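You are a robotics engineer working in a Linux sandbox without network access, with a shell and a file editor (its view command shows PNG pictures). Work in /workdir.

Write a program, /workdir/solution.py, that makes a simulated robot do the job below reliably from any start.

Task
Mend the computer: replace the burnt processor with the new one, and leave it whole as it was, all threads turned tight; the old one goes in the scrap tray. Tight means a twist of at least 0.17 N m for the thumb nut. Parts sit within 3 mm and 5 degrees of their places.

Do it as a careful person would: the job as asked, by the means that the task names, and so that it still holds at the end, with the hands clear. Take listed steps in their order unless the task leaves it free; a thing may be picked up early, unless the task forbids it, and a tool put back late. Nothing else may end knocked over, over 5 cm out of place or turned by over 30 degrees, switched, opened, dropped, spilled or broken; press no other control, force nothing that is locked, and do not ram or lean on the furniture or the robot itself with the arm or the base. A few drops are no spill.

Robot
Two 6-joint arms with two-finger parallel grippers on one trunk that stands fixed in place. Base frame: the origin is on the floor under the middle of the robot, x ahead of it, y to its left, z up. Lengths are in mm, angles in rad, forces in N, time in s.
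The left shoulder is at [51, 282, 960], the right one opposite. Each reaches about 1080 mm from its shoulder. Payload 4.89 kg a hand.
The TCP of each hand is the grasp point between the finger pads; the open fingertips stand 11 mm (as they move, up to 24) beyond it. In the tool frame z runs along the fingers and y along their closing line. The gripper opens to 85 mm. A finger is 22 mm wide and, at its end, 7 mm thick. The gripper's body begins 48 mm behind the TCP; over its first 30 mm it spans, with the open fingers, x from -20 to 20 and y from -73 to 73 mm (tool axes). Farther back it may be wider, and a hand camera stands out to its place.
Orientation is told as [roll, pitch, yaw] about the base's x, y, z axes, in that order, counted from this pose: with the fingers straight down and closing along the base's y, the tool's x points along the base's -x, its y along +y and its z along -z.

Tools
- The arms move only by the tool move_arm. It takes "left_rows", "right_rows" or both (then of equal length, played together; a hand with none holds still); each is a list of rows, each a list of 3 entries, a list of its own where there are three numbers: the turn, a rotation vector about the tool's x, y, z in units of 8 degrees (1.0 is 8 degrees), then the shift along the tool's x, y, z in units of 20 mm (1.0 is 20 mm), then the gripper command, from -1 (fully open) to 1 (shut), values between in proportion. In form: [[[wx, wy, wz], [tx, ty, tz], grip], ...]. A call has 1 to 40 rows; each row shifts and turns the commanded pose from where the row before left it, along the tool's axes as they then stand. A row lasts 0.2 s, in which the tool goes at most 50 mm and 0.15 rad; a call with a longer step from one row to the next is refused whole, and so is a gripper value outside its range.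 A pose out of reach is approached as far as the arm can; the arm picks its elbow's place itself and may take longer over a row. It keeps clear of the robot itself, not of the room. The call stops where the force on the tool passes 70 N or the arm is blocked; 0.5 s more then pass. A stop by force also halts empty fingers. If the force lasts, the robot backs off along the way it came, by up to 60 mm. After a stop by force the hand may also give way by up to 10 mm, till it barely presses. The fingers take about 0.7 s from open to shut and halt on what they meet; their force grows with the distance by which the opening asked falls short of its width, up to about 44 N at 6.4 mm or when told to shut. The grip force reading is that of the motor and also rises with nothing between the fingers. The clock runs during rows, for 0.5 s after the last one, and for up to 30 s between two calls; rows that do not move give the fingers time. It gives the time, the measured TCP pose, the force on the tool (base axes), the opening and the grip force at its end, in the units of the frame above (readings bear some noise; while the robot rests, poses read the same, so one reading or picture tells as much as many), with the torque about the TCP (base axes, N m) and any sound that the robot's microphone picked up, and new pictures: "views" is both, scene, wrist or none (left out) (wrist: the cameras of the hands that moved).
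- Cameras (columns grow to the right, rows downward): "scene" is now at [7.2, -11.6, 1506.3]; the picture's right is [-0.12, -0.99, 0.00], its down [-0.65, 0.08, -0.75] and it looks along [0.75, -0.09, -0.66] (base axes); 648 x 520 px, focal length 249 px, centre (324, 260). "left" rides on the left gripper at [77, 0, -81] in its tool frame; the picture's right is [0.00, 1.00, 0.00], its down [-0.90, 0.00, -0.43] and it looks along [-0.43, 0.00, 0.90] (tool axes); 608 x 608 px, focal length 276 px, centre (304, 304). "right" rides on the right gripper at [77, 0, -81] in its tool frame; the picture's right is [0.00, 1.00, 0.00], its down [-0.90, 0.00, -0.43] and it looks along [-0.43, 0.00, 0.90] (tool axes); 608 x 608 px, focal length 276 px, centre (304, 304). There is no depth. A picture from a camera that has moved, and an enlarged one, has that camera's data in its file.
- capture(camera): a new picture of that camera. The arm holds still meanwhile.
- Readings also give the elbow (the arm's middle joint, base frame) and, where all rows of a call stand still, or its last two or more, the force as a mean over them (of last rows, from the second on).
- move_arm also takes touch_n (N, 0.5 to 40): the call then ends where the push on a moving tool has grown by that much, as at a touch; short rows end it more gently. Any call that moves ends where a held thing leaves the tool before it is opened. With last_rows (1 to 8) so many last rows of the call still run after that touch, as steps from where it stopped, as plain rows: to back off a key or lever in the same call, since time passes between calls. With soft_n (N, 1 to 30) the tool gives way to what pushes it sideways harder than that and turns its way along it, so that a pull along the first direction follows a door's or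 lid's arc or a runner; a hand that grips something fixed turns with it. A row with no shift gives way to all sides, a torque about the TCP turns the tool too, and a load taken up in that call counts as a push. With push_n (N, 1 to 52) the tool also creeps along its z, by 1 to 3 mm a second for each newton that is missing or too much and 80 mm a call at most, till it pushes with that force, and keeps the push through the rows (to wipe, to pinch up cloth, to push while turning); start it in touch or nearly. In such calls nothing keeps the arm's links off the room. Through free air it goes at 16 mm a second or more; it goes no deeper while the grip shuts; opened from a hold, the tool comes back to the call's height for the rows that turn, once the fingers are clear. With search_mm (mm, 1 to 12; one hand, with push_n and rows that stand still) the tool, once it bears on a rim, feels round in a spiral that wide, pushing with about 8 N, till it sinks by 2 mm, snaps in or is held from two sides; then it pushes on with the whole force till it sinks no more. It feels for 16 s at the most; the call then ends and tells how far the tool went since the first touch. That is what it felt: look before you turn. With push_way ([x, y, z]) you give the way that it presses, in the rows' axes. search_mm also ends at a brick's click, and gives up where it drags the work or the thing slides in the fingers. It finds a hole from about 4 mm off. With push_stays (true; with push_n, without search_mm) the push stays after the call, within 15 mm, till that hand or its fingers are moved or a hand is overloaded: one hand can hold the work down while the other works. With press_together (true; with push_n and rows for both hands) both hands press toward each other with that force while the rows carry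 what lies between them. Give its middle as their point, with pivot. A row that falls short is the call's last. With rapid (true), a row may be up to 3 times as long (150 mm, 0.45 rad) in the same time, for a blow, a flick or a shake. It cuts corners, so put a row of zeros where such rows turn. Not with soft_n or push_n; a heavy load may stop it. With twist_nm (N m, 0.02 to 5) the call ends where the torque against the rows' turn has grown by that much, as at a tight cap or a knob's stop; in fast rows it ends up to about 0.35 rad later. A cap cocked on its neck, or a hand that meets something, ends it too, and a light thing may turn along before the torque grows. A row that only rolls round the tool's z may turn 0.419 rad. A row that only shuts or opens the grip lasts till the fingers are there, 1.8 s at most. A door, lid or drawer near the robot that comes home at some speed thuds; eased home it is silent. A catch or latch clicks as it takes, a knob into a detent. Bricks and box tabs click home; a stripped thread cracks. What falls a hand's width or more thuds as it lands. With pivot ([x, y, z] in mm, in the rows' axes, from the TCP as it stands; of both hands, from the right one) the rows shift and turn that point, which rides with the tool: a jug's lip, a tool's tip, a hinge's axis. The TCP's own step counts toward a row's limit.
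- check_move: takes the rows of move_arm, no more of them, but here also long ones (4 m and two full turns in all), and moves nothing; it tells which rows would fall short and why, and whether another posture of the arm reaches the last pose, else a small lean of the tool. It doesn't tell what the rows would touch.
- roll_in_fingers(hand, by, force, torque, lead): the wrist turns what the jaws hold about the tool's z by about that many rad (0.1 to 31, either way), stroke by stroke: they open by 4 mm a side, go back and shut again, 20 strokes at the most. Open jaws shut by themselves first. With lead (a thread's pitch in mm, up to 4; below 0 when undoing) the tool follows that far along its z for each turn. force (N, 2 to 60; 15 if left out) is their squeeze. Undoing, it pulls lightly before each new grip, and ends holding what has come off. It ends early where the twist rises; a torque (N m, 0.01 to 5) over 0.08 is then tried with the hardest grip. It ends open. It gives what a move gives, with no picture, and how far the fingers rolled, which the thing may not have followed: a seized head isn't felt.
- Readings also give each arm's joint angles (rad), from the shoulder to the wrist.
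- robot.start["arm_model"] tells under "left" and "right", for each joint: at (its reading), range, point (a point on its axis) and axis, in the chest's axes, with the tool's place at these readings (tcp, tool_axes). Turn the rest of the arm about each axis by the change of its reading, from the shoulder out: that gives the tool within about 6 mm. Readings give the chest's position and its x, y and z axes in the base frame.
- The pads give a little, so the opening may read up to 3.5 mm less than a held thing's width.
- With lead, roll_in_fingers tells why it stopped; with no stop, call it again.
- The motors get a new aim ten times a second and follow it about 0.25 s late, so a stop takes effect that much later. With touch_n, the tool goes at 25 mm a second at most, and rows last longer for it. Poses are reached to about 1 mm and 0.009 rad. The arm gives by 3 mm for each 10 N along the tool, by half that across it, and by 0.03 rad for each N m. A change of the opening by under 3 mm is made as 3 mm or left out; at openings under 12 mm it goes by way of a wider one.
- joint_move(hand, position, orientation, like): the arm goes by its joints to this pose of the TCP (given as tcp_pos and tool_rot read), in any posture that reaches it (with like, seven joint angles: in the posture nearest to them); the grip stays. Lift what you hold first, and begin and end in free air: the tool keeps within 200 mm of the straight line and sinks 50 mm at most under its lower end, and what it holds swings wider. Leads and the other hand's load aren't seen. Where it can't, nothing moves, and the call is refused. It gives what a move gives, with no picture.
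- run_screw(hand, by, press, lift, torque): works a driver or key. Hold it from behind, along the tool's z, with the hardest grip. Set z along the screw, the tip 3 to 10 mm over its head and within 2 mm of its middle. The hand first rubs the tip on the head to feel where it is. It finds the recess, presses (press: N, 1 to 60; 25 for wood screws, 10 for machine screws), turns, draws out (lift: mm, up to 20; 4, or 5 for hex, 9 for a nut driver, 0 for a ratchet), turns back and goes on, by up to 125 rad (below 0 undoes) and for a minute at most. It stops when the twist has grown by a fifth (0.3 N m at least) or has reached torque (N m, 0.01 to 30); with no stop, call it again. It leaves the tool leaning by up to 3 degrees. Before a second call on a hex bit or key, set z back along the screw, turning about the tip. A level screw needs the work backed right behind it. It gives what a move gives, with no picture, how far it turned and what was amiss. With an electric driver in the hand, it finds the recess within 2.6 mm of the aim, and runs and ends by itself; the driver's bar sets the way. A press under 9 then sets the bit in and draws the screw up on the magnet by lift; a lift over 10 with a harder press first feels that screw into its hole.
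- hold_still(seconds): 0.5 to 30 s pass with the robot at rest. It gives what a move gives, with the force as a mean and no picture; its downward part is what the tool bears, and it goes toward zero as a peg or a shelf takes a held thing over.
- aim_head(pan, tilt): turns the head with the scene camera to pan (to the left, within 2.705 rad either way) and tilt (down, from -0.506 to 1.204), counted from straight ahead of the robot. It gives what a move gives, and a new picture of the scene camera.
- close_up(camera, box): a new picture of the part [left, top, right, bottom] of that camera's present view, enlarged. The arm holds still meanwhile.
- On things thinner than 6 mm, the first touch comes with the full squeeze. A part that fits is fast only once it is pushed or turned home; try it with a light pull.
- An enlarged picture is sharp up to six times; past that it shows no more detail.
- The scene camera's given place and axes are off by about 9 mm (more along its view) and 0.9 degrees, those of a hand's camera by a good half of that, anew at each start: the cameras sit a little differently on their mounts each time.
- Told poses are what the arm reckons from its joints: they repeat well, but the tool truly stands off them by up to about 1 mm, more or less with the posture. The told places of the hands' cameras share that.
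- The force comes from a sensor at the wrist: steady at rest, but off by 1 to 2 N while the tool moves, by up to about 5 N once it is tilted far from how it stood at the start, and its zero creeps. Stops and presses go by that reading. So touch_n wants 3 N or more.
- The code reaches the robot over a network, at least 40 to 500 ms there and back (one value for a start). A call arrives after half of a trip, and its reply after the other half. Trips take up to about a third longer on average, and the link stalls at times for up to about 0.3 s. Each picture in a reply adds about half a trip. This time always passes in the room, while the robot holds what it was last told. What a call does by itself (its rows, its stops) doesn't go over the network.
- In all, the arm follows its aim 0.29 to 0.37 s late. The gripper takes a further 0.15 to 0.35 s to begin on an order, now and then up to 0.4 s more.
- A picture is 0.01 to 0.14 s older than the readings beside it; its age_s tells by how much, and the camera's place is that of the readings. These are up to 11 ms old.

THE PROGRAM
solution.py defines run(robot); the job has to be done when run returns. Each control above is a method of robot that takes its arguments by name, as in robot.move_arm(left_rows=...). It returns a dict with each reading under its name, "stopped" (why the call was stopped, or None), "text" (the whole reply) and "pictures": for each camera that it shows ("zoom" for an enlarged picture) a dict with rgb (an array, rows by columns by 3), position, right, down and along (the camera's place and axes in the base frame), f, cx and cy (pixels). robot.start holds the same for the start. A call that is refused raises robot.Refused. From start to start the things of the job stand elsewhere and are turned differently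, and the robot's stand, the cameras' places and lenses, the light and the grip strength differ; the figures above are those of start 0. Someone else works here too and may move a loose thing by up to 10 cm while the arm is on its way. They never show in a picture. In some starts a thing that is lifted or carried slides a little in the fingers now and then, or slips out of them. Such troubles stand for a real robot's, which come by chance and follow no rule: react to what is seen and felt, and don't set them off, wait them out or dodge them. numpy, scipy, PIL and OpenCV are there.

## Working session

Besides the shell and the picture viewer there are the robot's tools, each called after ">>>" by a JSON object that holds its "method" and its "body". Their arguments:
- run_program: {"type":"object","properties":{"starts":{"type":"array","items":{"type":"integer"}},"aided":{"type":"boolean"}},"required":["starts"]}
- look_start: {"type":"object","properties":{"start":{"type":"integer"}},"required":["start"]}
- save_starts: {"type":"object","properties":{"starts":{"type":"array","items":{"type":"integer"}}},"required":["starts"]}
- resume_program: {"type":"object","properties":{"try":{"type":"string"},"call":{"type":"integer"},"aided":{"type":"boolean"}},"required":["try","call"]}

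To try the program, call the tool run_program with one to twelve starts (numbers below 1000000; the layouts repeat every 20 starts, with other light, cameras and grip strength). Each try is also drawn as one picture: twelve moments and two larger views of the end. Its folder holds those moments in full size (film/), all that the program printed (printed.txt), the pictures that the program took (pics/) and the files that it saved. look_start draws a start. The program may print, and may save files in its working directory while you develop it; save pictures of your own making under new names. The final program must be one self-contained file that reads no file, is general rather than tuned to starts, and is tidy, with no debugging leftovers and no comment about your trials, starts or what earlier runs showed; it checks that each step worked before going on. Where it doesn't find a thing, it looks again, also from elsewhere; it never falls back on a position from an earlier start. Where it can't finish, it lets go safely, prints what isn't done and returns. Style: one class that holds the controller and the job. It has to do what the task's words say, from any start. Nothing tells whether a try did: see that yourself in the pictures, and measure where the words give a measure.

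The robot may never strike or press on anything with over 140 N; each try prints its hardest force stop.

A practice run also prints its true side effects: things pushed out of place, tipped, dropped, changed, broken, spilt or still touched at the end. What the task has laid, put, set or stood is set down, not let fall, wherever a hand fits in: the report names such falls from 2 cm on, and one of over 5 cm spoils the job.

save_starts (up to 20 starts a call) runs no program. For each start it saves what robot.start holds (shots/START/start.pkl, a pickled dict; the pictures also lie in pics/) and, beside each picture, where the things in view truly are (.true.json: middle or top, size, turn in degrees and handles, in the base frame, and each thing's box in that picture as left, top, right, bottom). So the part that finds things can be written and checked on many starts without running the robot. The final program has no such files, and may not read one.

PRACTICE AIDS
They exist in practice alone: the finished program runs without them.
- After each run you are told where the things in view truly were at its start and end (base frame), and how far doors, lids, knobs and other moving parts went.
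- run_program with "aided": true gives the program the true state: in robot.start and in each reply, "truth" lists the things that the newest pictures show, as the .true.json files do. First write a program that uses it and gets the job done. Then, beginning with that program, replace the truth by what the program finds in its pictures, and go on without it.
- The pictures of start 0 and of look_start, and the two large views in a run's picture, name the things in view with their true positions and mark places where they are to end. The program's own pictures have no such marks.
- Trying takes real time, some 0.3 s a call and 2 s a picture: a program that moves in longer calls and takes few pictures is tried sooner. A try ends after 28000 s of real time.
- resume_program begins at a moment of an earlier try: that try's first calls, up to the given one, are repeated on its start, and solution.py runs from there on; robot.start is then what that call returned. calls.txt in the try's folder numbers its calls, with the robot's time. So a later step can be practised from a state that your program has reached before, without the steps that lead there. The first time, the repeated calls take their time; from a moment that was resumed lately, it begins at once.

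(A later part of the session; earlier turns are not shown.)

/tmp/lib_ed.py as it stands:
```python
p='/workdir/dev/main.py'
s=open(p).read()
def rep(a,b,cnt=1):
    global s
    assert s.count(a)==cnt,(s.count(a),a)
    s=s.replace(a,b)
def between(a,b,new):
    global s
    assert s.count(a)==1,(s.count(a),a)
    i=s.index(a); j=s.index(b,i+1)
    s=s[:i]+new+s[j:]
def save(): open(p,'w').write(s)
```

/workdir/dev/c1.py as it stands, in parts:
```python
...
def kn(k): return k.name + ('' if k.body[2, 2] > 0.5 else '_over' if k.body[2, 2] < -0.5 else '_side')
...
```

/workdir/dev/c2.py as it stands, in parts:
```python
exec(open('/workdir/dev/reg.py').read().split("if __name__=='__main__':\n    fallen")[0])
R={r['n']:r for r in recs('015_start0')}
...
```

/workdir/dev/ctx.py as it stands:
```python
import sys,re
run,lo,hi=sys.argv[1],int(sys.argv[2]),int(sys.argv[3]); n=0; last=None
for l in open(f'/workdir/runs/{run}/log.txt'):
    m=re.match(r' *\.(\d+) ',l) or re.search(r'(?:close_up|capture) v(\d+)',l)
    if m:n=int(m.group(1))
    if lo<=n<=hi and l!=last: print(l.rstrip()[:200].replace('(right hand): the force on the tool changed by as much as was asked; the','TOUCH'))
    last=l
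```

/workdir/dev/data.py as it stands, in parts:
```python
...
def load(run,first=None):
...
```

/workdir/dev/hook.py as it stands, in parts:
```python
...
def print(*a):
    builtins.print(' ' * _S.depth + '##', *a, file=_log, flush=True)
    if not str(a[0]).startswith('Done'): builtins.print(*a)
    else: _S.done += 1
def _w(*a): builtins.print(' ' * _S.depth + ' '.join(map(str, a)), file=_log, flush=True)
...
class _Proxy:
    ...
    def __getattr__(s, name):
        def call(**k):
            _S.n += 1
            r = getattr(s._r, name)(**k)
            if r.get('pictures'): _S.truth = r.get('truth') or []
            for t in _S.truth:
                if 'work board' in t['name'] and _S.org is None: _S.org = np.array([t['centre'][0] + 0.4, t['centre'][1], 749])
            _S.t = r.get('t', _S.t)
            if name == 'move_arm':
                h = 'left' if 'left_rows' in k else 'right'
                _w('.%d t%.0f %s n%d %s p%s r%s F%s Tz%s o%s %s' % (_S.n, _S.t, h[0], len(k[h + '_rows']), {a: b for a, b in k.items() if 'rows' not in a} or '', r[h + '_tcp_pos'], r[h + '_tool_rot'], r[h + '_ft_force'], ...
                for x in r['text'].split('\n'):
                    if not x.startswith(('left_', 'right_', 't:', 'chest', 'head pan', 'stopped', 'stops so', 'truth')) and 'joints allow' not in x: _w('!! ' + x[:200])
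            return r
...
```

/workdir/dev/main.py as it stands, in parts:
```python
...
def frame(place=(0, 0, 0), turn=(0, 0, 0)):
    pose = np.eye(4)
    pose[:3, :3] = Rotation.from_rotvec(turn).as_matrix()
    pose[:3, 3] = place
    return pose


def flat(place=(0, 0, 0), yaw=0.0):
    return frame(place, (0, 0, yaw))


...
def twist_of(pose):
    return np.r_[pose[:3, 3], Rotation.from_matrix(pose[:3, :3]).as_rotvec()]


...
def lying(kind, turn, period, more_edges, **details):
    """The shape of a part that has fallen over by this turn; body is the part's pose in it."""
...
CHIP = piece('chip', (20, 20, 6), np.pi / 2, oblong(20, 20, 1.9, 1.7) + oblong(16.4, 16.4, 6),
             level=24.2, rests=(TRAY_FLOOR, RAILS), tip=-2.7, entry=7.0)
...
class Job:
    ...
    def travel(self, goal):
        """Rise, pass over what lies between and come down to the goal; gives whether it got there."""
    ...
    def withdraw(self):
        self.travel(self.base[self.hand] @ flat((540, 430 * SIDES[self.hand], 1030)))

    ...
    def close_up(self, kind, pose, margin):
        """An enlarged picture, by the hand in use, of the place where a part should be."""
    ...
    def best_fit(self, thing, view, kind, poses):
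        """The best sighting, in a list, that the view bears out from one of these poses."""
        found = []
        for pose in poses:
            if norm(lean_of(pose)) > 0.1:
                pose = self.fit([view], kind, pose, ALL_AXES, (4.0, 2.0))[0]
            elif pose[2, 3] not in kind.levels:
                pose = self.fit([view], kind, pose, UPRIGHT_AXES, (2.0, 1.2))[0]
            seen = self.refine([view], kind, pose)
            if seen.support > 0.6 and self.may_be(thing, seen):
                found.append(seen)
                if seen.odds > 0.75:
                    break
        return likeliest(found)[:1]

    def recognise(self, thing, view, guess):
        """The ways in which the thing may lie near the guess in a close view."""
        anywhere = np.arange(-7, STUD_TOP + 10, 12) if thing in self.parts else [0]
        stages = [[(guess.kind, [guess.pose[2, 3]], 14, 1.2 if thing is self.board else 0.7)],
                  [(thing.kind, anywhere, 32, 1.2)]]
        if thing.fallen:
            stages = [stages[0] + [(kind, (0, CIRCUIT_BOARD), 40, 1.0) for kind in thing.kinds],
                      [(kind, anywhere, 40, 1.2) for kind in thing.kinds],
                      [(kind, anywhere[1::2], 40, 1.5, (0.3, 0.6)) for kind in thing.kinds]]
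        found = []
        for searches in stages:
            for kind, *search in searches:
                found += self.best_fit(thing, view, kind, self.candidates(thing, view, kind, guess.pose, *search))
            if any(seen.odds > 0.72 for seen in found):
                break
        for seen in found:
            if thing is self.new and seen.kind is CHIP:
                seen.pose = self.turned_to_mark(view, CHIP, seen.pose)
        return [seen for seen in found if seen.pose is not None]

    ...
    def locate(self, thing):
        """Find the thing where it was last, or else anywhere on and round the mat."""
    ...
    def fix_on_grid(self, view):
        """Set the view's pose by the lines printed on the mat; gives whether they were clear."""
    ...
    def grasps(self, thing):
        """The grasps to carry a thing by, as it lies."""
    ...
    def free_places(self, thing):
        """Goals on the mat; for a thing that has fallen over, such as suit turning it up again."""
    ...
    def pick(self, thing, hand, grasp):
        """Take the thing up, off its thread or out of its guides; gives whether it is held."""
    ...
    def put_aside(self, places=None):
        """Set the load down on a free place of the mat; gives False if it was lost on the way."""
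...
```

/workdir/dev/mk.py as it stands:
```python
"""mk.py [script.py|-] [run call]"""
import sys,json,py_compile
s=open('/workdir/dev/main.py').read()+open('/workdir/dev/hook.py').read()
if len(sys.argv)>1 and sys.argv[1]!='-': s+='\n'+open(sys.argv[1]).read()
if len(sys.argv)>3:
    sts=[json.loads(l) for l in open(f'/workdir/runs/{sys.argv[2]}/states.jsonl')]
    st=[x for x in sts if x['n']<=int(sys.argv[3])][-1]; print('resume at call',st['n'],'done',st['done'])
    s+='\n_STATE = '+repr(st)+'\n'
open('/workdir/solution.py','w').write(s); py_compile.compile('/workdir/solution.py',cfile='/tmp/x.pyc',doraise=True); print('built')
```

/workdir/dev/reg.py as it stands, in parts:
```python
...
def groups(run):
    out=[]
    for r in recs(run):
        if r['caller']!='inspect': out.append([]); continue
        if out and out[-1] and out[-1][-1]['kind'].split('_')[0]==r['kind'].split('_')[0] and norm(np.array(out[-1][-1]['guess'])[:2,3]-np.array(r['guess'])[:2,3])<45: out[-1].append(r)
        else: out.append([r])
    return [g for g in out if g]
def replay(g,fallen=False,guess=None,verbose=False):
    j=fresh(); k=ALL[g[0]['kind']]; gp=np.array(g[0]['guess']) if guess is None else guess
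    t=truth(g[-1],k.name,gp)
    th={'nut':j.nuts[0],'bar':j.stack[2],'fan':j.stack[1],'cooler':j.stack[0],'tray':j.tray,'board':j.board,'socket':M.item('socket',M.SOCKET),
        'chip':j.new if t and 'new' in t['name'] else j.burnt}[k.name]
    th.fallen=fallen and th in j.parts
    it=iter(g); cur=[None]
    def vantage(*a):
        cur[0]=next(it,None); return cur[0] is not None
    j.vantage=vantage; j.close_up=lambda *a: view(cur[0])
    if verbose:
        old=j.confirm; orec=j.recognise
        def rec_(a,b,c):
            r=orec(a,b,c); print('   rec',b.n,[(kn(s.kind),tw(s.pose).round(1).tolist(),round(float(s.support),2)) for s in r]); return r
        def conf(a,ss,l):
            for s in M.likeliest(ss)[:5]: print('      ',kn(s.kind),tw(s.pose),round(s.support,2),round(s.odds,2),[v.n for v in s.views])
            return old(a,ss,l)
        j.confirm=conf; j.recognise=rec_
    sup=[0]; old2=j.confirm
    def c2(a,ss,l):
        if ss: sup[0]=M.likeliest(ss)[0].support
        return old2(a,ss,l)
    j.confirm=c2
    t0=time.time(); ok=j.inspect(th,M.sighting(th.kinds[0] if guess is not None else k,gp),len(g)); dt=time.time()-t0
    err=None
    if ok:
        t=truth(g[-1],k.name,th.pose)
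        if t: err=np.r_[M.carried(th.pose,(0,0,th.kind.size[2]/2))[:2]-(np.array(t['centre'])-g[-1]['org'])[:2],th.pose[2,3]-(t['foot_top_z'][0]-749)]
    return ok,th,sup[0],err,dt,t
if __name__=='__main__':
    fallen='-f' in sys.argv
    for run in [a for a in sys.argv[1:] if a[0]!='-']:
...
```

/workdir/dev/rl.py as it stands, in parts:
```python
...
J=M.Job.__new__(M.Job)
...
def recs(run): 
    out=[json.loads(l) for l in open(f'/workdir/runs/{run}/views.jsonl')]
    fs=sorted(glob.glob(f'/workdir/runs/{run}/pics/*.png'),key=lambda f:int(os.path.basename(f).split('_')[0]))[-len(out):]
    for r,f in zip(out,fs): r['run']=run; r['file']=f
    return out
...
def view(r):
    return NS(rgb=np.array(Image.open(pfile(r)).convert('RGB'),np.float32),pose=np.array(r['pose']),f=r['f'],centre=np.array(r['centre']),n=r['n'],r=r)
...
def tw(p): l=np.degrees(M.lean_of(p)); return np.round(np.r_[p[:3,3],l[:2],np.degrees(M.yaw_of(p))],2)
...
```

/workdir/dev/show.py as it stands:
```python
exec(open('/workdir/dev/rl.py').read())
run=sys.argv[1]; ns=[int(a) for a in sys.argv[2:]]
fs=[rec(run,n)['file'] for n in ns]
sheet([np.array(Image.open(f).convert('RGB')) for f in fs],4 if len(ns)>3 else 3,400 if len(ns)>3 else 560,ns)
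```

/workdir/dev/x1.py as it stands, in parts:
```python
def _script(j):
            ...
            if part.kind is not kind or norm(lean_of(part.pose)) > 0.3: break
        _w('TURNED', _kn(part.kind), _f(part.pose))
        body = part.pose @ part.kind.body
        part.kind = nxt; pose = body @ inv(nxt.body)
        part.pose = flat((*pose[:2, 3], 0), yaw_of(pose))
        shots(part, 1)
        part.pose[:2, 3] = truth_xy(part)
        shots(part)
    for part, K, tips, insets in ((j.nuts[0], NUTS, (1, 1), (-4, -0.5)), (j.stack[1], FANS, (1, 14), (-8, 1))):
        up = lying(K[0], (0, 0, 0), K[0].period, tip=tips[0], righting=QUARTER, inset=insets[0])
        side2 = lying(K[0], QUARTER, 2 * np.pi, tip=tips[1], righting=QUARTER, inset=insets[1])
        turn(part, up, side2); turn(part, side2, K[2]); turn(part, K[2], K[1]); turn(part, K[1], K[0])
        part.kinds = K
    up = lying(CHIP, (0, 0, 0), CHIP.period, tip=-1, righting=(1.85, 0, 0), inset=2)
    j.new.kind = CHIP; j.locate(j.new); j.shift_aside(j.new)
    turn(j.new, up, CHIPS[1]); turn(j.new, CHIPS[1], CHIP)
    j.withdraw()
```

```bash
cd /workdir; sed -i "s/'chip':j.new if t and 'new' in t\['name'\] else j.burnt}/'chip':j.new if (t and 'new' in t['name']) or (not t and not 236<g[0]['n']<268) else j.burnt}/" dev/reg.py; cat > /tmp/v.py <<'EOF'
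exec(open('/workdir/dev/reg.py').read().split("if __name__=='__main__':\n    fallen")[0])
run=sys.argv[1]
for g in groups(run):
    if str(g[0]['n']) in sys.argv[2:]:
        ok,th,sup,err,dt,t=replay(g,'-f' in sys.argv,None,True); print(ok,kn(th.kind),ok and tw(th.pose),sup,err,t)
EOF
python3 /tmp/v.py 014_start1 272 326 66; python3 dev/ctx.py 014_start1 271 275 | cut -c1-170; python3 dev/ctx.py 014_start1 325 334| cut -c1-170; sleep 60; tail -22 /tmp/c2.txt; python3 dev/show.py 014_start1 272 274 326 328
```

```text
   rec 66 [('tray', [97.5, -189.3, 0.0, 0.0, 0.0, 0.0], 0.75)]
   rec 68 [('tray', [99.7, -189.5, 0.0, 0.0, 0.0, -0.6], 0.85)]
       tray [  97.86 -189.34    0.      0.      0.     -0.07] 0.75 0.75 [66, 68]
       tray [ 100.31 -189.35    0.      0.      0.     -0.04] 0.75 0.75 [68, 66]
True tray [  97.86 -189.34    0.      0.      0.     -0.07] 0.75 [-1.74458943  0.6571396   0.        ] {'name': 'scrap tray', 'centre': [915.0, -210.0, 760.0], 'size': [100.0, 85.0, 22.0], 'yaw': -90.0, 'tilt': 0, 'foot_top_z': [749.0, 771.0]}
   rec 272 [('chip', [89.2, 168.9, 8.0, 0.0, 0.0, 0.0], 0.9)]
   rec 274 [('chip', [90.6, 170.2, 8.0, 0.0, 0.0, 0.2], 0.96)]
       chip [ 90.5  168.79   6.38   0.     0.    -0.03] 0.65 0.57 [272, 274]
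       chip [ 90.52 170.8    6.49   0.     0.     0.04] 0.62 0.54 [274, 272]
True chip [ 90.5  168.79   6.38   0.     0.    -0.03] 0.6453488372093024 [ 0.90378813 -1.211026   -1.61706553] {'name': 'new processor', 'centre': [905.0, 150.0, 760.0], 'size': [40.0, 40.0, 6.0], 'yaw': -90.0, 'tilt': 0, 'foot_top_z': [757.0, 763.0]}
   rec 326 []
   rec 328 []
False fan False 0 None {'name': 'cooler fan', 'centre': [798.0, 185.0, 755.0], 'size': [50.0, 50.0, 12.0], 'yaw': -96.0, 'tilt': 0, 'foot_top_z': [749.0, 761.0]}
  .271 t562 l n18  p[912.4, 154.8, 865.7] r[-0.061, -0.188, 0.009] F[-0.4, -0.3, 0.9] Tz0.05 o85.3
  < close_up v272
  < refine ([89.1 168.9 8.0 y0.1 l0.0,0.0],0.89) (v272)
  < turned_to_mark [89.1 168.9 8.0 y0.1 l0.0,0.0]
  .273 t566 l n12  p[904.5, 176.9, 861.8] r[0.004, 0.003, 1.574] F[-0.3, 0.1, -0.1] Tz0.04 o85.3
  < close_up v274
  < refine ([90.6 170.2 8.0 y0.2 l0.0,0.0],0.96) (v274)
  < turned_to_mark [90.6 170.2 8.0 y0.2 l0.0,0.0]
   < refine ([90.5 170.8 6.5 y0.0 l0.0,0.0],0.62) (v272,v274)
  < confirm True [90.5 170.8 6.5 y0.0 l0.0,0.0]TRUE[89.6 170.0 8..14 y0 t0]
 < inspect True [90.5 170.8 6.5 y0.0 l0.0,0.0]TRUE[89.6 170.0 8..14 y0 t0]
< locate None
< plan (left,[0.0 0.0 19.9 y90.0 l0.0,0.0])
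> pick new processor left [0.0 0.0 19.9 y90.0 l0.0,0.0]
 > grip new processor left [0.0 0.0 19.9 y90.0 l0.0,0.0] None
  .275 t568 l n3  p[904.1, 150.6, 805.2] r[0.005, 0.004, 1.573] F[-0.2, -0.5, 0.0] Tz0.05 o51.2
  .325 t669 l n3  p[699.6, 143.0, 860.3] r[-0.002, 0.0, -1.566] F[-0.3, -0.4, 0.0] Tz0.02 o61.6
  < close_up v326
  .327 t672 l n12  p[726.0, 170.4, 859.0] r[-0.002, 0.0, 0.007] F[-0.2, -0.4, 0.3] Tz0.02 o61.6
  < close_up v328
  < refine ([-128.9 174.9 0.0 y0.0 l0.0,0.0],0.36) (v328)
 < inspect False [-115.1 189.4 0.0 y0.0 l0.0,0.0]TRUE[-17.4 205.0 0..12 y-6 t0]
 ## Looking for the fan.
 > search fan gen 0.00
  .329 t674 l n1  p[726.0, 170.2, 870.7] r[-0.002, 0.0, 0.005] F[0.0, -0.4, 0.1] Tz0.02 o61.6
  .330 t676 l n4  p[695.2, 169.7, 959.0] r[-0.004, 0.003, -0.003] F[0.1, -0.3, -0.1] Tz0.01 o61.6
  < capture v331
  > inspect fan [-16.7 205.8 0.0 y-5.8 l0.0,0.0]
   .332 t679 l n6  p[824.2, 185.3, 859.6] r[-0.003, 0.007, -0.003] F[-0.1, -0.4, 0.3] Tz0.02 o61.6
   < close_up v333
   < refine ([-16.6 205.2 0.0 y-6.1 l0.0,0.0],0.91) (v333)
   .334 t683 l n12  p[797.7, 211.6, 859.5] r[-0.005, 0.004, 1.571] F[-0.1, -0.5, 0.2] Tz0.02 o61.6
True nut_side [ -10.1  -170.6     0.      0.      0.     -0.13] 0.82 [356, 354] 7.9s
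True nut_side [ -10.49 -170.42    0.      0.      0.      0.19] 0.85 [356, 358] 2.5s
True nut_side [ -10.11 -170.36   -1.64    0.      0.      1.55] 0.86 [360, 358] 2.8s
True nut_side [ -10.02 -170.27   -1.83    0.      0.      0.04] 0.8 [354, 360] 2.1s
== nut
True nut [ -10.11 -171.08    0.      0.      0.     17.19] 0.87 [390, 392] 3.5s
True nut [ -10.04 -171.19    0.      0.      0.     17.19] 0.88 [392, 394] 3.9s
True nut [  -9.76 -171.21    0.      0.      0.     17.19] 0.92 [394, 396] 3.0s
True nut [  -9.78 -171.1     0.      0.      0.     17.19] 0.9 [396, 390] 2.5s
== fan_side
True fan_side [-100.5  219.5    0.     0.     0.    90. ] 0.74 [416, 418] 3.3s
True fan_side [-100.51  219.6     0.      0.      0.     90.1 ] 0.97 [418, 420] 1.9s
True fan_side [-100.46  219.48    0.      0.      0.     90.19] 0.75 [416, 422] 19.4s
True fan_side [-100.51  219.6     0.      0.      0.    -89.92] 0.96 [418, 420] 20.7s
== fan_over
True fan_over [-99.56 220.05   0.     0.     0.     0.08] 0.8 [452, 454] 4.2s
True fan_over [-99.43 220.16   0.     0.     0.    -0.  ] 0.88 [454, 456] 3.8s
True fan_over [-99.6  220.18   0.     0.     0.    -0.08] 0.83 [456, 458] 3.8s
True fan_over [-99.7  220.07   0.     0.     0.     0.01] 0.8 [458, 452] 4.0s
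== fan_side
True fan_side [-101.14  220.13    0.      0.      0.    -89.74] 0.78 [477, 479] 3.8s
True fan_side [-101.14  220.14    0.      0.      0.     90.2 ] 0.84 [479, 481] 3.3s
```

View /tmp/m.png

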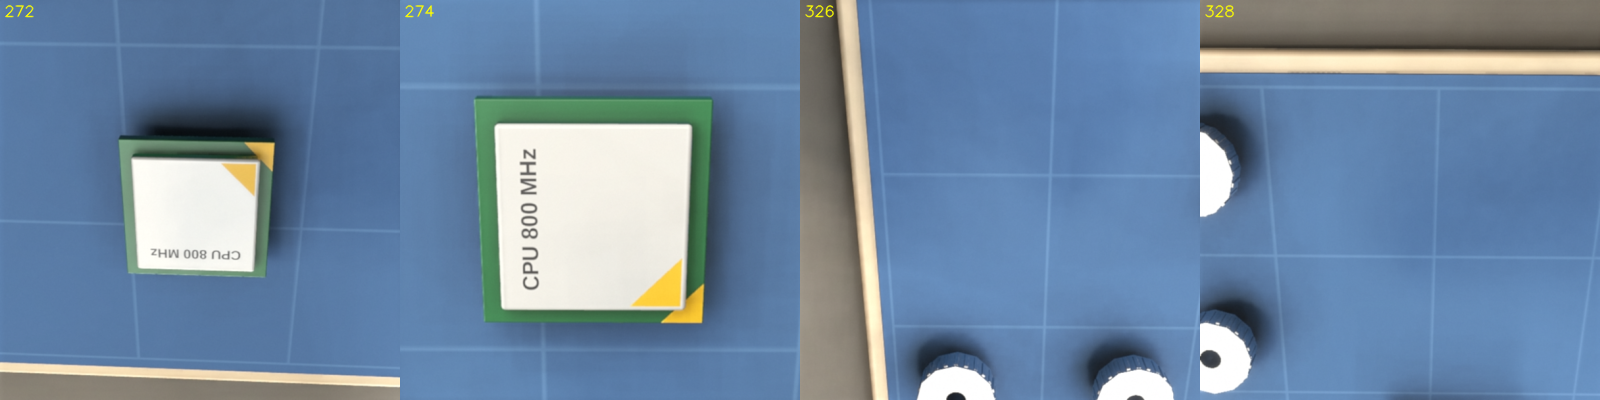

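```bash
cd /workdir; cat > /tmp/s1.py <<'EOF'
exec(open('/workdir/dev/rl.py').read())
import re
from scipy.spatial.transform import Rotation
for run in sys.argv[1:]:
    log=open(f'runs/{run}/log.txt').read()
    moves={int(m[1]):(m[2],eval(m[3]),eval(m[4])) for m in re.finditer(r'\.(\d+) t\d+ ([lr]) n\d+ .*? ?p(\[[^]]*\]) r(\[[^]]*\])',log)}
    D={'left':[],'right':[]}
    for r in recs(run):
        jf=r['file'][:-4]+'.json'
        if not os.path.exists(jf): continue
        c=json.load(open(jf))
        k=max(n for n in moves if n<r['n']); h,p,rot=moves[k]
        if h!=r['hand'][0]: continue
        told=M.frame(p,Rotation.from_euler('xyz',rot).as_rotvec())
        cam=M.frame(c['position'],Rotation.from_matrix(np.column_stack([c[x] for x in('right','down','along')])).as_rotvec())
        D[r['hand']].append((r['n'],inv(told)@cam))
    for h,L in D.items():
        ref=L[len(L)//2][1]
        E=np.array([M.twist_of(inv(ref@M.flat((0,0,180)))@m@M.flat((0,0,180))) for n,m in L]); E-=np.median(E,0)
        print(run,h,len(L),'sd',E.std(0).round(3),[(n,e[:3].round(1).tolist()) for (n,_),e in zip(L,E) if norm(e[:3])>0.5])
print(c)
EOF
python3 /tmp/s1.py 014_start1 014_start7 014_start3; tail -8 /tmp/c2.txt
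```

```text
014_start1 left 41 sd [0.614 0.605 0.309 0.002 0.001 0.001] [(31, [-0.7, -0.2, 0.0]), (33, [-0.6, 0.0, 0.2]), (35, [-0.1, -0.5, -0.1]), (37, [0.6, -0.3, 0.1]), (39, [0.4, -0.7, -0.4]), (41, [-0.3, 1.0, 0.4]), (43, [0.4, 0.7, 0.9]), (45, [-0.1, 1.0, 0.4]), (47, [-0.8, 0.8, 0.3]), (49, [-0.6, 0.4, 0.5]), (51, [-0.9, 0.1, -0.5]), (53, [-0.9, 0.1, 0.0]), (61, [-0.5, 0.2, 0.7]), (63, [0.6, -0.8, 0.2]), (272, [0.3, 1.1, -0.1]), (274, [0.5, -0.7, -0.2]), (277, [0.7, -0.8, -0.2]), (285, [0.4, -0.5, -0.0]), (291, [0.6, -0.5, -0.3]), (293, [-0.6, 0.1, -0.3]), (321, [-0.5, 0.4, -0.1]), (323, [-0.1, 1.1, -0.0]), (326, [0.0, 1.2, 0.6]), (328, [-0.9, 0.1, -0.2]), (331, [-0.7, 0.1, 0.4]), (335, [0.7, -0.6, -0.1]), (338, [0.3, -0.7, -0.2]), (346, [0.4, -0.6, 0.2]), (352, [0.6, -0.6, 0.4]), (354, [-0.7, 0.0, 0.2]), (381, [-0.7, 0.1, 0.0]), (383, [0.4, -0.7, -0.3]), (386, [0.7, -0.7, -0.1]), (394, [1.1, -0.3, -0.1]), (435, [0.1, 1.0, 0.2]), (437, [-1.0, 0.1, 0.2]), (439, [-0.6, 0.4, 0.3]), (441, [0.5, -0.4, 0.3]), (444, [0.5, -0.6, -0.3]), (452, [1.0, -0.3, -0.1])]
014_start1 right 74 sd [0.824 0.53  0.4   0.002 0.002 0.001] [(6, [-0.1, -0.6, -0.3]), (8, [0.3, -0.6, -0.5]), (10, [-0.6, 0.5, -0.1]), (12, [-0.1, 0.9, 0.3]), (14, [-0.8, 0.4, 0.1]), (16, [-0.9, 0.4, -0.5]), (18, [1.2, -0.7, 0.1]), (20, [1.3, 0.4, 0.3]), (22, [1.2, -0.3, 0.2]), (24, [0.5, -0.7, -0.9]), (26, [-0.2, -0.4, -1.0]), (28, [-0.3, -0.1, -1.0]), (56, [1.1, -0.4, 0.3]), (58, [1.3, -0.5, -0.5]), (66, [-0.6, 0.7, 0.3]), (68, [-0.1, 0.0, -0.7]), (70, [0.2, -0.3, -0.8]), (72, [1.2, -0.3, 0.1]), (74, [0.2, 1.2, 0.5]), (125, [-0.9, 0.6, 0.1]), (127, [0.9, -0.3, 0.1]), (129, [-0.2, 1.2, 0.6]), (174, [-0.2, -0.6, -0.5]), (180, [-0.0, -0.4, -0.7]), (182, [-0.7, 0.7, 0.4]), (184, [-1.0, 0.1, -0.0]), (192, [-0.9, 0.6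, 0.2]), (198, [-0.5, 0.4, -0.2]), (200, [1.1, -0.3, -0.1]), (203, [1.2, -0.2, 0.2]), (211, [1.0, -0.6, -0.0]), (217, [1.3, -0.2, 0.0]), (219, [0.1, -0.5, -0.3]), (221, [0.9, -0.4, 0.3]), (229, [1.0, 0.2, 0.0]), (235, [1.4, 0.1, -0.3]), (237, [1.2, 0.5, 0.7]), (239, [1.1, 0.2, 0.1]), (241, [-0.9, 0.7, -0.1]), (243, [-0.6, 0.7, -0.1]), (251, [-0.2, -0.9, -0.5]), (252, [-0.2, -0.8, -0.5]), (259, [0.0, -0.2, -1.2]), (261, [-0.5, 0.5, 0.1]), (263, [-0.6, 0.5, -0.2]), (265, [-0.1, -0.5, -0.8]), (267, [-0.1, -0.3, -0.6]), (269, [-0.6, 0.8, -0.1]), (296, [0.2, -0.6, -0.4]), (298, [1.1, -0.1, -0.2]), (300, [1.4, -0.2, 0.2]), (308, [1.4, 0.1, 0.1]), (314, [1.2, 0.1, 0.1]), (316, [-0.8, 0.3, -0.2]), (318, [-0.4, 0.6, 0.0]), (357, [-0.3, -0.7, -0.2]), (359, [-0.7, 0.5, 0.1]), (362, [-0.7, 0.6, 0.2]), (370, [-0.4, 0.9, 0.2]), (376, [-0.6, 0.8, 0.4]), (378, [1.5, -0.2, 0.2]), (496, [1.2, -0.3, 0.2]), (498, [0.8, -0.5, 0.1]), (500, [-0.8, 0.6, 0.1]), (502, [1.3, 0.8, 0.4]), (521, [0.9, -0.2, -0.1]), (523, [-0.8, 0.8, 0.3]), (525, [1.4, 0.4, 0.2]), (543, [1.5, -0.1, -0.2]), (545, [1.1, 0.6, -0.2]), (547, [1.1, 0.7, 0.4]), (549, [1.3, -0.0, -0.1])]
014_start7 left 71 sd [0.612 0.754 0.344 0.001 0.001 0.001] [(29, [0.4, 0.4, -0.2]), (31, [0.6, -0.1, 0.4]), (33, [-0.4, 0.7, 0.2]), (35, [-1.3, 0.0, -0.2]), (37, [-0.7, 0.6, 0.1]), (41, [0.8, -1.1, -0.3]), (43, [-0.6, -1.3, -0.9]), (45, [0.3, -0.9, -0.3]), (47, [0.5, 0.1, 0.6]), (49, [1.1, 0.0, 0.6]), (51, [-0.2, 0.7, 0.5]), (53, [0.2, 0.6, 0.2]), (55, [-0.9, 0.7, 0.2]), (57, [-0.9, 1.0, 0.4]), (59, [0.7, 0.2, 0.3]), (122, [-0.8, 0.3, 0.2]), (124, [-1.0, -0.5, -0.5]), (170, [0.6, -0.0, 0.1]), (178, [0.0, -1.1, -0.1]), (180, [-0.8, -1.5, -0.4]), (185, [0.1, -0.7, -0.5]), (187, [0.6, 0.0, 0.3]), (189, [-0.8, 0.3, 0.1]), (197, [-0.8, 0.5, 0.2]),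 (203, [-0.9, 0.8, 0.5]), (205, [0.4, -0.1, 0.5]), (208, [0.2, -1.1, -0.3]), (216, [0.4, -1.1, -0.4]), (222, [-0.3, -1.7, -0.2]), (224, [0.6, 0.0, 0.2]), (279, [-0.7, 0.7, 0.0]), (281, [0.5, 0.1, 0.4]), (283, [0.3, -1.2, -0.2]), (291, [0.2, -1.2, -0.5]), (299, [-0.1, -1.3, -0.3]), (306, [-0.6, -1.2, -0.2]), (308, [0.4, 0.1, 0.2]), (311, [0.1, -1.4, -0.2]), (319, [-0.2, -1.2, -0.4]), (327, [0.0, -1.1, -0.4]), (335, [0.2, -1.1, -0.3]), (343, [0.1, -0.9, -0.4]), (349, [-0.0, -1.1, -0.6]), (351, [-0.7, 0.4, 0.3]), (377, [0.5, 0.0, 0.2]), (379, [0.5, -1.0, -0.6]), (382, [0.3, -1.1, -0.3]), (390, [0.2, -1.0, -0.2]), (396, [-0.1, -0.9, -0.6]), (398, [1.0, 0.1, 0.1]), (400, [-0.7, 0.4, -0.0]), (427, [-0.0, -0.9, -0.5]), (430, [-0.1, -1.0, -0.6]), (438, [-1.1, -0.4, -0.3]), (479, [-0.1, -1.7, -0.2]), (481, [0.5, 0.3, 0.1]), (485, [-0.9, 0.4, 0.2]), (488, [-1.1, 0.7, 0.2]), (496, [-1.2, -0.2, 0.2]), (537, [0.5, -0.8, -0.4]), (539, [-0.8, 0.7, 0.4]), (541, [-0.4, 0.9, 0.3]), (543, [0.3, -1.2, -0.4]), (545, [-1.1, 0.3, 0.3]), (560, [-0.8, 0.2, 0.0]), (562, [0.1, -1.1, -0.4]), (564, [-1.1, 0.2, 0.1])]
014_start7 right 48 sd [1.048 0.75  0.417 0.001 0.001 0.001] [(6, [0.2, 1.2, 0.8]), (8, [-0.1, 0.9, 0.4]), (10, [1.1, -0.0, 0.1]), (12, [0.3, -1.2, -0.5]), (14, [0.6, -1.3, -0.1]), (16, [-1.7, 0.4, -0.0]), (18, [-1.8, -0.7, -0.7]), (20, [-2.2, 0.3, 0.1]), (22, [-0.8, 0.2, 0.7]), (24, [-0.1, 1.1, 0.3]), (26, [0.0, 0.4, 0.7]), (62, [-0.0, 0.7, 0.4]), (64, [0.7, -0.8, -0.0]), (66, [0.8, -0.6, -0.3]), (68, [-0.4, 1.3, 0.6]), (70, [-0.0, -1.4, -0.7]), (113, [0.0, 1.1, 0.3]), (119, [1.1, -0.8, -0.5]), (228, [-1.7, -0.1, -0.0]), (236, [-2.4, 0.0, -0.3]), (242, [-1.9, -0.5, -0.0]), (244, [-0.5, 0.3, 0.6]), (246, [0.1, 0.8, 0.5]), (248, [1.2, -0.5, -0.2]), (250, [0.9, -0.3, -0.0]), (258, [0.0, 1.0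, -0.1]), (259, [0.0, 1.1, -0.1]), (266, [-0.1, 0.8, 0.6]), (268, [-1.8, -0.6, 0.1]), (270, [-1.5, -0.4, 0.2]), (272, [-0.0, 0.4, 0.6]), (274, [0.2, 0.9, 0.4]), (276, [1.2, -0.4, -0.6]), (354, [-0.7, 0.9, 0.6]), (356, [1.1, -0.2, -0.1]), (358, [1.1, -0.7, -0.6]), (366, [0.9, -0.5, -0.3]), (372, [1.1, -0.9, -0.3]), (374, [-0.3, 1.1, 0.4]), (403, [1.0, -0.4, -0.2]), (406, [1.0, -0.7, -0.1]), (414, [1.2, -0.7, 0.0]), (420, [1.1, -0.4, -0.6]), (422, [-0.1, 0.8, 0.2]), (583, [-1.7, 0.0, 0.2]), (585, [-0.5, 0.5, 0.8]), (587, [-0.4, 0.7, 0.5]), (589, [-1.7, -0.5, -0.1])]
014_start3 left 41 sd [0.558 0.44  0.224 0.001 0.001 0.001] [(31, [-0.2, -0.6, 0.2]), (33, [-0.1, -0.7, -0.2]), (35, [0.8, -0.5, -0.1]), (37, [1.0, 0.4, 0.2]), (39, [0.9, -0.2, -0.1]), (43, [0.0, 0.5, 0.6]), (51, [-0.4, -0.4, -0.0]), (53, [0.1, -0.6, -0.0]), (59, [-0.3, -0.4, -0.3]), (61, [0.8, -0.2, 0.2]), (279, [0.5, -0.1, -0.2]), (282, [0.6, -0.0, -0.1]), (290, [0.9, -0.5, 0.1]), (296, [0.9, -0.3, -0.2]), (298, [-0.5, 0.6, 0.0]), (324, [-0.1, -0.6, 0.0]), (326, [-0.3, 0.7, 0.1]), (329, [-0.3, 0.6, -0.1]), (337, [-0.3, 0.4, 0.1]), (343, [-0.3, 0.6, 0.3]), (345, [0.5, -0.3, -0.5]), (374, [0.8, -0.0, -0.1]), (377, [0.9, -0.3, -0.2]), (383, [0.8, 0.3, 0.1]), (385, [-0.4, 0.6, -0.0]), (388, [-0.7, 0.4, 0.0]), (394, [-0.4, 0.6, 0.2]), (396, [0.9, 0.0, -0.4]), (407, [0.9, 0.4, 0.0]), (448, [-0.4, 0.7, -0.0]), (450, [0.9, -0.3, 0.2]), (452, [1.0, -0.2, -0.0]), (454, [-0.3, 0.5, 0.5]), (457, [-0.5, 0.7, 0.1]), (465, [0.8, 0.0, 0.4])]
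014_start3 right 76 sd [0.774 0.63  0.483 0.001 0.001 0.001] [(6, [0.1, -0.4, -0.2]), (8, [0.3, -0.4, -0.4]), (10, [-0.8, -0.8, -0.7]), (12, [-1.4, 0.4, 0.2]), (14, [-1.6, -0.3, -0.3]), (16, [-0.8, -0.5, -0.7]), (18, [0.7, 0.6, 0.2]), (20, [-0.1, 1.0, 0.4]), (22, [0.5, 0.6, 0.6]), (24, [0.4, 0.0, -0.6]), (26, [0.2, -0.7, -0.0]), (28, [-0.7, -0.5, -0.5]), (56, [-0.1, 0.7, 0.8]), (64, [-1.1, -0.2, 0.3]), (66, [0.3, -0.4, -0.7]), (68, [0.4, -0.4, -0.6]), (70, [0.5, 1.1, 0.5]), (72, [-1.3, 0.4, 0.5]), (117, [0.3, -0.7, -0.6]), (123, [-1.6, -0.1, -0.1]), (125, [0.6, 0.9, 0.9]), (127, [-1.7, 0.5, 0.4]), (176, [-0.3, 0.4, -0.3]), (178, [-0.9, 0.3, -0.4]), (180, [-1.6, -0.1, -0.2]), (185, [-1.3, -0.0, -0.3]), (187, [0.3, 1.0, 0.4]), (189, [0.3, 0.8, 0.7]), (197, [0.2, 0.9, 0.4]), (203, [0.4, 1.3, 0.6]), (205, [-1.3, -0.3, -0.4]), (208, [-1.2, -0.1, -0.1]), (216, [-1.5, -0.3, -0.4]), (222, [-1.0, -0.0, -0.4]), (224, [0.5, 1.0, 0.4]), (226, [0.5, 0.9, 0.4]), (234, [0.4, 0.8, 0.4]), (240, [0.6, 0.7, 0.1]), (242, [-0.5, 1.1, 0.5]), (244, [0.4, 1.1, 0.3]), (246, [-1.1, -0.1, -0.3]), (248, [-1.7, -0.1, -0.1]), (256, [-0.1, -0.5, -0.5]), (257, [-0.1, -0.4, -0.7]), (264, [0.3, 0.0, -0.7]), (266, [-1.2, -0.2, 0.2]), (268, [-1.4, -0.0, -0.4]), (270, [0.2, -0.1, -0.6]), (272, [0.3, -0.5, -0.6]), (274, [0.1, 1.1, 0.5]), (301, [0.2, -0.6, 0.2]), (303, [-1.5, -0.3, -0.5]), (305, [-1.5, -0.2, -0.0]), (313, [-1.3, -0.3, -0.1]), (319, [-1.2, -0.1, -0.4]), (321, [0.2, 0.4, 0.7]), (348, [-0.0, -0.7, -0.1]), (350, [0.0, 1.0, 0.6]), (353, [0.5, 1.2, 0.5]), (361, [0.2, 0.8, 0.5]), (367, [0.7, 0.7, 0.9]), (369, [0.1, -0.3, -0.5]), (371, [-1.3, -0.4, -0.1]), (507, [0.4, -0.3, -0.2]), (509, [0.4, 1.3, 0.3]), (511, [0.3, 0.8, 0.7]), (513, [-1.4, -0.2, -0.1]), (515, [-0.7, 1.2, 0.4]), (536, [0.3, 0.8, 0.6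]), (538, [-1.3, -0.3, 0.2]), (540, [-0.6, 1.3, 0.7]), (556, [0.4, 0.5, 0.8]), (558, [-0.2, 1.0, 1.0]), (560, [-0.4, 1.2, 0.6]), (562, [0.7, 1.0, 0.0])]
{'position': [878.7, -268.6, 931.9], 'right': [-0.9805, 0.0019, -0.1961], 'down': [-0.0912, 0.8807, 0.4646], 'along': [0.1737, 0.4735, -0.8635], 'f': 1660.1, 'cx': 246.8, 'cy': 638.1, 'age_s': 0.029}
True fan_over [-99.7  220.07   0.     0.     0.     0.01] 0.8 [458, 452] 4.0s
== fan_side
True fan_side [-101.14  220.13    0.      0.      0.    -89.74] 0.78 [477, 479] 3.8s
True fan_side [-101.14  220.14    0.      0.      0.     90.2 ] 0.84 [479, 481] 3.3s
True fan_side [-101.22  220.08    0.      0.      0.    -89.6 ] 0.88 [481, 483] 5.0s
True fan_side [-101.21  220.09    0.      0.      0.    -89.6 ] 0.77 [483, 477] 6.4s
== fan
True fan [-101.21  220.34    0.      0.      0.      0.16] 0.94 [513, 515] 6.1s
```

```bash
cd /workdir; cat > /tmp/s2.py <<'EOF'
exec(open('/workdir/dev/rl.py').read())
import re
from scipy.spatial.transform import Rotation
from scipy.optimize import least_squares
A=M.flat((0,0,180))
def he(P,Q):
    X0=inv(P[0])@Q[0] if norm((P[0]-Q[0])[:3,3])<200 else None
    B0=np.eye(4)
    return X0
def solve(P,Q,B0,X0,w=150):
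    def f(c):
        B=M.frame(c[:3],c[3:6]/200)@B0; X=X0@M.frame(c[6:9],c[9:]/200)
        return np.r_[(np.array([M.twist_of(inv(q@A)@B@p@X@A) for p,q in zip(P,Q)])*(1,1,1,w,w,w)).ravel(),c/1000]
    r=least_squares(f,np.zeros(12)); return r.x,r.fun[:-12].reshape(-1,6)
for run in sys.argv[1:]:
    log=open(f'runs/{run}/log.txt').read()
    moves={int(m[1]):(m[2],eval(m[3]),eval(m[4])) for m in re.finditer(r'\.(\d+) t\d+ ([lr]) n\d+ .*? ?p(\[[^]]*\]) r(\[[^]]*\])',log)}
    D={'left':[],'right':[]}
    for r in recs(run):
        c=json.load(open(r['file'][:-4]+'.json'))
        k=max(n for n in moves if n<r['n']); h,p,rot=moves[k]
        if h!=r['hand'][0]: continue
        told=M.frame(p,Rotation.from_euler('xyz',rot).as_rotvec())
        cam=M.frame(c['position'],Rotation.from_matrix(np.column_stack([c[x] for x in('right','down','along')])).as_rotvec())
        D[r['hand']].append((r,told,cam))
    for h,L in D.items():
        x,res=solve([l[1] for l in L],[l[2] for l in L],np.eye(4),inv(L[0][1])@L[0][2])
        print(run,h,'told->cam',x[:6].round(2),'res sd',res.std(0).round(2))
        G=[]
        for r,told,cam in L:
            if r['caller']=='calibrate':
                v=view(r)
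                if J.fix_on_grid(v): G.append((told,cam,v.pose))
        for k,nm in ((0,'hand'),(1,'cam')):
            X0=inv(G[0][k])@G[0][1]; B0=G[0][2]@inv(G[0][1])
            x,res=solve([g[k] for g in G],[g[2] for g in G],B0,X0); print('   grid vs',nm,len(G),res.std(0).round(2))
EOF
python3 /tmp/s2.py 014_start1 014_start7 014_start3 014_start0
```

```text
014_start1 left told->cam [ 0.54 -2.29  0.29 -0.29 -0.18  0.07] res sd [0.24 0.22 0.31 0.21 0.14 0.18]
   grid vs hand 11 [0.13 0.14 0.25 0.13 0.14 0.21]
   grid vs cam 11 [0.08 0.14 0.18 0.06 0.07 0.04]
014_start1 right told->cam [-0.15 -1.13 -1.46 -0.23 -0.19 -0.04] res sd [0.18 0.24 0.27 0.18 0.17 0.21]
   grid vs hand 12 [0.2  0.22 0.19 0.12 0.16 0.23]
   grid vs cam 12 [0.07 0.14 0.19 0.08 0.09 0.06]
014_start7 left told->cam [ 0.7   1.42  1.03  0.13 -0.06 -0.01] res sd [0.21 0.22 0.18 0.13 0.13 0.14]
   grid vs hand 12 [0.17 0.1  0.17 0.17 0.14 0.16]
   grid vs cam 12 [0.1  0.14 0.11 0.05 0.04 0.03]
014_start7 right told->cam [ 1.86  0.83 -1.32  0.14 -0.1   0.01] res sd [0.21 0.22 0.2  0.12 0.14 0.12]
   grid vs hand 11 [0.12 0.16 0.13 0.14 0.12 0.08]
   grid vs cam 11 [0.11 0.1  0.12 0.07 0.06 0.02]
014_start3 left told->cam [ 0.   -1.17  0.66 -0.16 -0.15  0.04] res sd [0.14 0.19 0.21 0.11 0.12 0.1 ]
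   grid vs hand 11 [0.09 0.15 0.13 0.08 0.15 0.13]
   grid vs cam 11 [0.09 0.06 0.1  0.04 0.06 0.04]
014_start3 right told->cam [-0.24  0.3  -1.15 -0.12 -0.15 -0.04] res sd [0.2  0.22 0.26 0.15 0.12 0.1 ]
   grid vs hand 11 [0.15 0.16 0.14 0.12 0.14 0.07]
   grid vs cam 11 [0.11 0.09 0.15 0.07 0.08 0.03]
014_start0 left told->cam [-0.35  2.13  1.63  0.14  0.2  -0.17] res sd [0.23 0.21 0.25 0.13 0.1  0.11]
   grid vs hand 10 [0.15 0.14 0.15 0.13 0.09 0.11]
   grid vs cam 10 [0.11 0.11 0.12 0.06 0.05 0.05]
014_start0 right told->cam [ 0.77  1.   -0.49  0.11  0.15 -0.06] res sd [0.17 0.2  0.22 0.14 0.11 0.11]
   grid vs hand 12 [0.15 0.2  0.16 0.18 0.09 0.14]
   grid vs cam 12 [0.12 0.14 0.14 0.07 0.06 0.05]
```

```bash
cd /workdir; cat > /tmp/s3.py <<'EOF'
exec(open('/tmp/s2.py').read().split('for run in sys.argv')[0])
for run in sys.argv[1:]:
    log=open(f'runs/{run}/log.txt').read()
    moves={int(m[1]):(m[2],eval(m[3]),eval(m[4])) for m in re.finditer(r'\.(\d+) t\d+ ([lr]) n\d+ .*? ?p(\[[^]]*\]) r(\[[^]]*\])',log)}
    D={'left':[],'right':[]}
    for r in recs(run):
        c=json.load(open(r['file'][:-4]+'.json'))
        k=max(n for n in moves if n<r['n']); h,p,rot=moves[k]
        if h!=r['hand'][0]: continue
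        told=M.frame(p,Rotation.from_euler('xyz',rot).as_rotvec())
        cam=M.frame(c['position'],Rotation.from_matrix(np.column_stack([c[x] for x in('right','down','along')])).as_rotvec())
        D[r['hand']].append((r,told,cam))
    for h,L in D.items():
        x,res=solve([l[1] for l in L],[l[2] for l in L],np.eye(4),inv(L[0][1])@L[0][2])
        print(run,h,[(l[0]['n'],l[0]['caller'][:4],e[:3].round(1).tolist()) for l,e in zip(L,res) if norm(e[:2])>0.6 or (run=='014_start1' and l[0]['n'] in(272,274,66,68))])
EOF
python3 /tmp/s3.py 014_start{0,1,2,3,4,5,6,7,8,9,10,11}; python3 dev/ctx.py 014_start1 64 68 | cut -c1-170;
```

```text
014_start0 left []
014_start0 right [(14, 'cali', [0.5, 0.6, 0.4])]
014_start1 left [(272, 'insp', [-0.9, -0.9, 0.3]), (274, 'insp', [-0.0, 0.2, 0.0])]
014_start1 right [(16, 'cali', [0.3, -0.7, 0.6]), (66, 'insp', [-0.0, 0.0, -0.3]), (68, 'insp', [-0.1, -0.4, -0.1])]
014_start2 left []
014_start2 right [(20, 'cali', [0.0, -0.7, 0.4])]
014_start3 left []
014_start3 right [(176, 'insp', [0.5, -0.9, 0.1]), (178, 'insp', [-0.4, -0.6, 0.3])]
014_start4 left [(270, 'insp', [0.3, 0.6, -0.2])]
014_start4 right [(14, 'cali', [-0.2, -0.6, -0.0])]
014_start5 left [(31, 'cali', [1.2, 0.3, 0.3]), (57, 'insp', [0.5, 0.4, -0.7]), (314, 'insp', [0.1, -0.6, -0.4])]
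014_start5 right [(26, 'cali', [-0.7, 0.7, -0.5]), (256, 'insp', [0.6, -0.1, 0.1])]
014_start6 left [(275, 'insp', [0.2, -0.8, 0.2])]
014_start6 right [(68, 'insp', [-0.4, -0.5, 0.4]), (555, 'insp', [0.0, 0.6, -0.0])]
014_start7 left [(53, 'insp', [0.3, -0.6, -0.1]), (180, 'grip', [0.9, 0.3, -0.1]), (222, 'insp', [0.4, 0.6, -0.1]), (479, 'insp', [0.1, 0.7, -0.2]), (541, 'insp', [-0.4, -0.5, 0.0])]
014_start7 right [(14, 'cali', [0.4, 0.7, -0.3])]
014_start8 left [(522, 'insp', [-0.7, 0.1, 0.5])]
014_start8 right [(223, 'insp', [-0.6, -0.6, 0.3]), (241, 'insp', [-0.5, -0.5, 0.2])]
014_start9 left [(41, 'cali', [-0.2, 0.6, 0.2]), (45, 'cali', [0.1, -0.6, 0.2]), (345, 'insp', [-0.4, 0.5, -0.3])]
014_start9 right [(14, 'cali', [0.5, 0.5, -0.2]), (18, 'cali', [-0.2, -0.6, 0.4]), (26, 'cali', [0.3, -0.8, -0.3]), (124, 'insp', [-0.6, 0.6, -0.1]), (133, 'insp', [0.5, -0.5, 0.1]), (162, 'insp', [0.7, 0.1, -0.6]), (322, 'insp', [0.5, -0.4, 0.5])]
014_start10 left [(51, 'insp', [0.7, 0.1, 0.6]), (366, 'insp', [-0.3, -0.5, 0.1])]
014_start10 right [(267, 'insp', [0.2, 0.7, 0.0]), (657, 'insp', [-0.6, -0.1, 0.2])]
014_start11 left []
014_start11 right []
   .64 t138 l n18  p[537.9, 430.5, 1028.3] r[-0.004, -0.004, 0.0] F[0.0, -0.3, 0.1] Tz0.01 o85.3
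   .65 t142 r n16  p[896.5, -233.4, 869.6] r[0.002, -0.003, -1.571] F[0.5, -0.1, -0.2] Tz0.02 o85.3
   < close_up v66
   < refine ([97.6 -189.3 0.0 y0.1 l0.0,0.0],0.75) (v66)
   < refine ([100.3 -189.3 0.0 y0.0 l0.0,0.0],1.00) (v66)
   .67 t147 r n12  p[921.6, -214.5, 872.8] r[0.051, -0.194, -0.005] F[-0.2, -0.1, 0.8] Tz0.0 o85.3
   < close_up v68
   < refine ([100.1 -189.5 0.0 y-0.2 l0.0,0.0],0.75) (v68)
   < refine ([100.1 -189.5 0.0 y-0.2 l0.0,0.0],0.76) (v68)
   < refine ([100.1 -189.5 0.0 y-0.2 l0.0,0.0],0.75) (v68)
   < refine ([98.4 -189.6 3.1 y-3.2 l0.0,0.0],0.58) (v68)
    < refine ([100.3 -189.3 0.0 y-0.0 l0.0,0.0],0.75) (v66,v68)
   < confirm True [100.3 -189.3 0.0 y-0.0 l0.0,0.0]TRUE[99.6 -190.0 0..22 y0 t0]
  < inspect True [100.3 -189.3 0.0 y-0.0 l0.0,0.0]TRUE[99.6 -190.0 0..22 y0 t0]
 < search True
< locate None
## Done: find the computer, the new processor and the tray
> locate second nut
 > inspect second nut [-59.9 -41.7 74.7 y0.0 l0.0,0.0]
```

```bash
cd /workdir; python3 - <<'EOF'
exec(open('/tmp/lib_ed.py').read())
rep("if seen.odds > 0.75:","if seen.odds > 0.8:")
rep("if any(seen.odds > 0.72 for seen in found):","if any(seen.odds > 0.74 for seen in found):")
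save()
h=open('dev/hook.py').read()
h=h.replace("            _S.t = r.get('t', _S.t)\n","            _S.t = r.get('t', _S.t)\n            if name in ('close_up', 'capture') and not hasattr(_S, name): setattr(_S, name, 1); _w('KEYS', name, list(r), r['text'][:300].replace('\\n', ' | '))\n")
open('dev/hook.py','w').write(h)
x=open('dev/x1.py').read()
i=x.index("    for part, K, tips"); j=x.index("    up = lying(CHIP")
x=x[:i]+x[j:]
x=x.replace("up = lying(CHIP, (0, 0, 0), CHIP.period, tip","up = lying(CHIP, (0, 0, 0), CHIP.period, [], tip")
x=x.replace("    j.withdraw()","""    bar = j.stack[2]
    j.locate(bar)
    plan = j.plan(bar, j.free_places(bar), j.grasps(bar))
    j.pick(bar, *plan)
    j.travel(frame((-20, 130, 120), (0, 0, 0)) @ frame(turn=(0, -1.0, 0)))
    other = 'left' if j.hand == 'right' else 'right'
    j.robot.close_up(camera='scene', box=[270, 210, 378, 318])
    j.put_aside()
    j.withdraw()""") if 0 else x
open('dev/x2.py','w').write(x)
EOF
python3 dev/mk.py dev/x2.py 014_start0 269; (python3 dev/reg.py 014_start{2,3,4,5,6,7,8,9,10,11} > /tmp/reg.txt 2>&1 &)
```

```text
resume at call 269 done 8
built
```

>>> {"method": "resume_program", "body": {"try": "014_start0", "call": 269, "aided": true}}

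```text
start 0: the program ran to its end; ended at 517 s after 5 calls; force stops 0; side effects: none; picture: runs/016_start0/film.png
truly, at the start (base frame, mm): new processor middle [905.0, 50.0, 760.0], turned -90.0 degrees; copper cooler middle [755.0, -120.0, 798.0], turned -90.0 degrees; cooler fan middle [755.0, -120.0, 811.0], turned -90.0 degrees; clamp bar middle [755.0, -120.0, 821.0], turned -90.0 degrees; thumb nut middle [755.0, -78.0, 831.0], turned -90.0 degrees; thumb nut middle [755.0, -162.0, 831.0], turned -90.0 degrees; retro scrap top [915.0, -310.0, 753.0], turned -90.0 degrees
truly, at the end (base frame, mm): new processor middle [905.0, 50.0, 760.0], turned -90.0 degrees; copper cooler middle [699.0, -306.0, 768.0], turned -90.0 degrees; cooler fan middle [700.0, 70.0, 755.0], turned -90.0 degrees; clamp bar middle [804.0, 40.0, 752.0], turned -90.0 degrees; thumb nut middle [745.0, 10.0, 756.0], turned 179.0 degrees; thumb nut middle [685.0, 10.0, 756.0], turned -178.0 degrees; burnt processor middle [913.0, -310.0, 756.0], turned 0.0 degrees; retro scrap top [915.0, -310.0, 753.0], turned -90.0 degrees
nv(a) @ b)) for a, b in zip(poses, poses[1:])],
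                     **limits)
  File "solution.py", line 306, in play
    self.state = self.robot.move_arm(**{self.hand + '_rows': rows}, **limits)
                 ~~~~~~~~~~~~~~~~~~~^^^^^^^^^^^^^^^^^^^^^^^^^^^^^^^^^^^^^^^^^
  File "solution.py", line 1511, in call
    r = getattr(s._r, name)(**k)
    return self._answer()
           ~~~~~~~~~~~~^^
Refused: -1.0023529411764707 is not a number from -1 to 1
```

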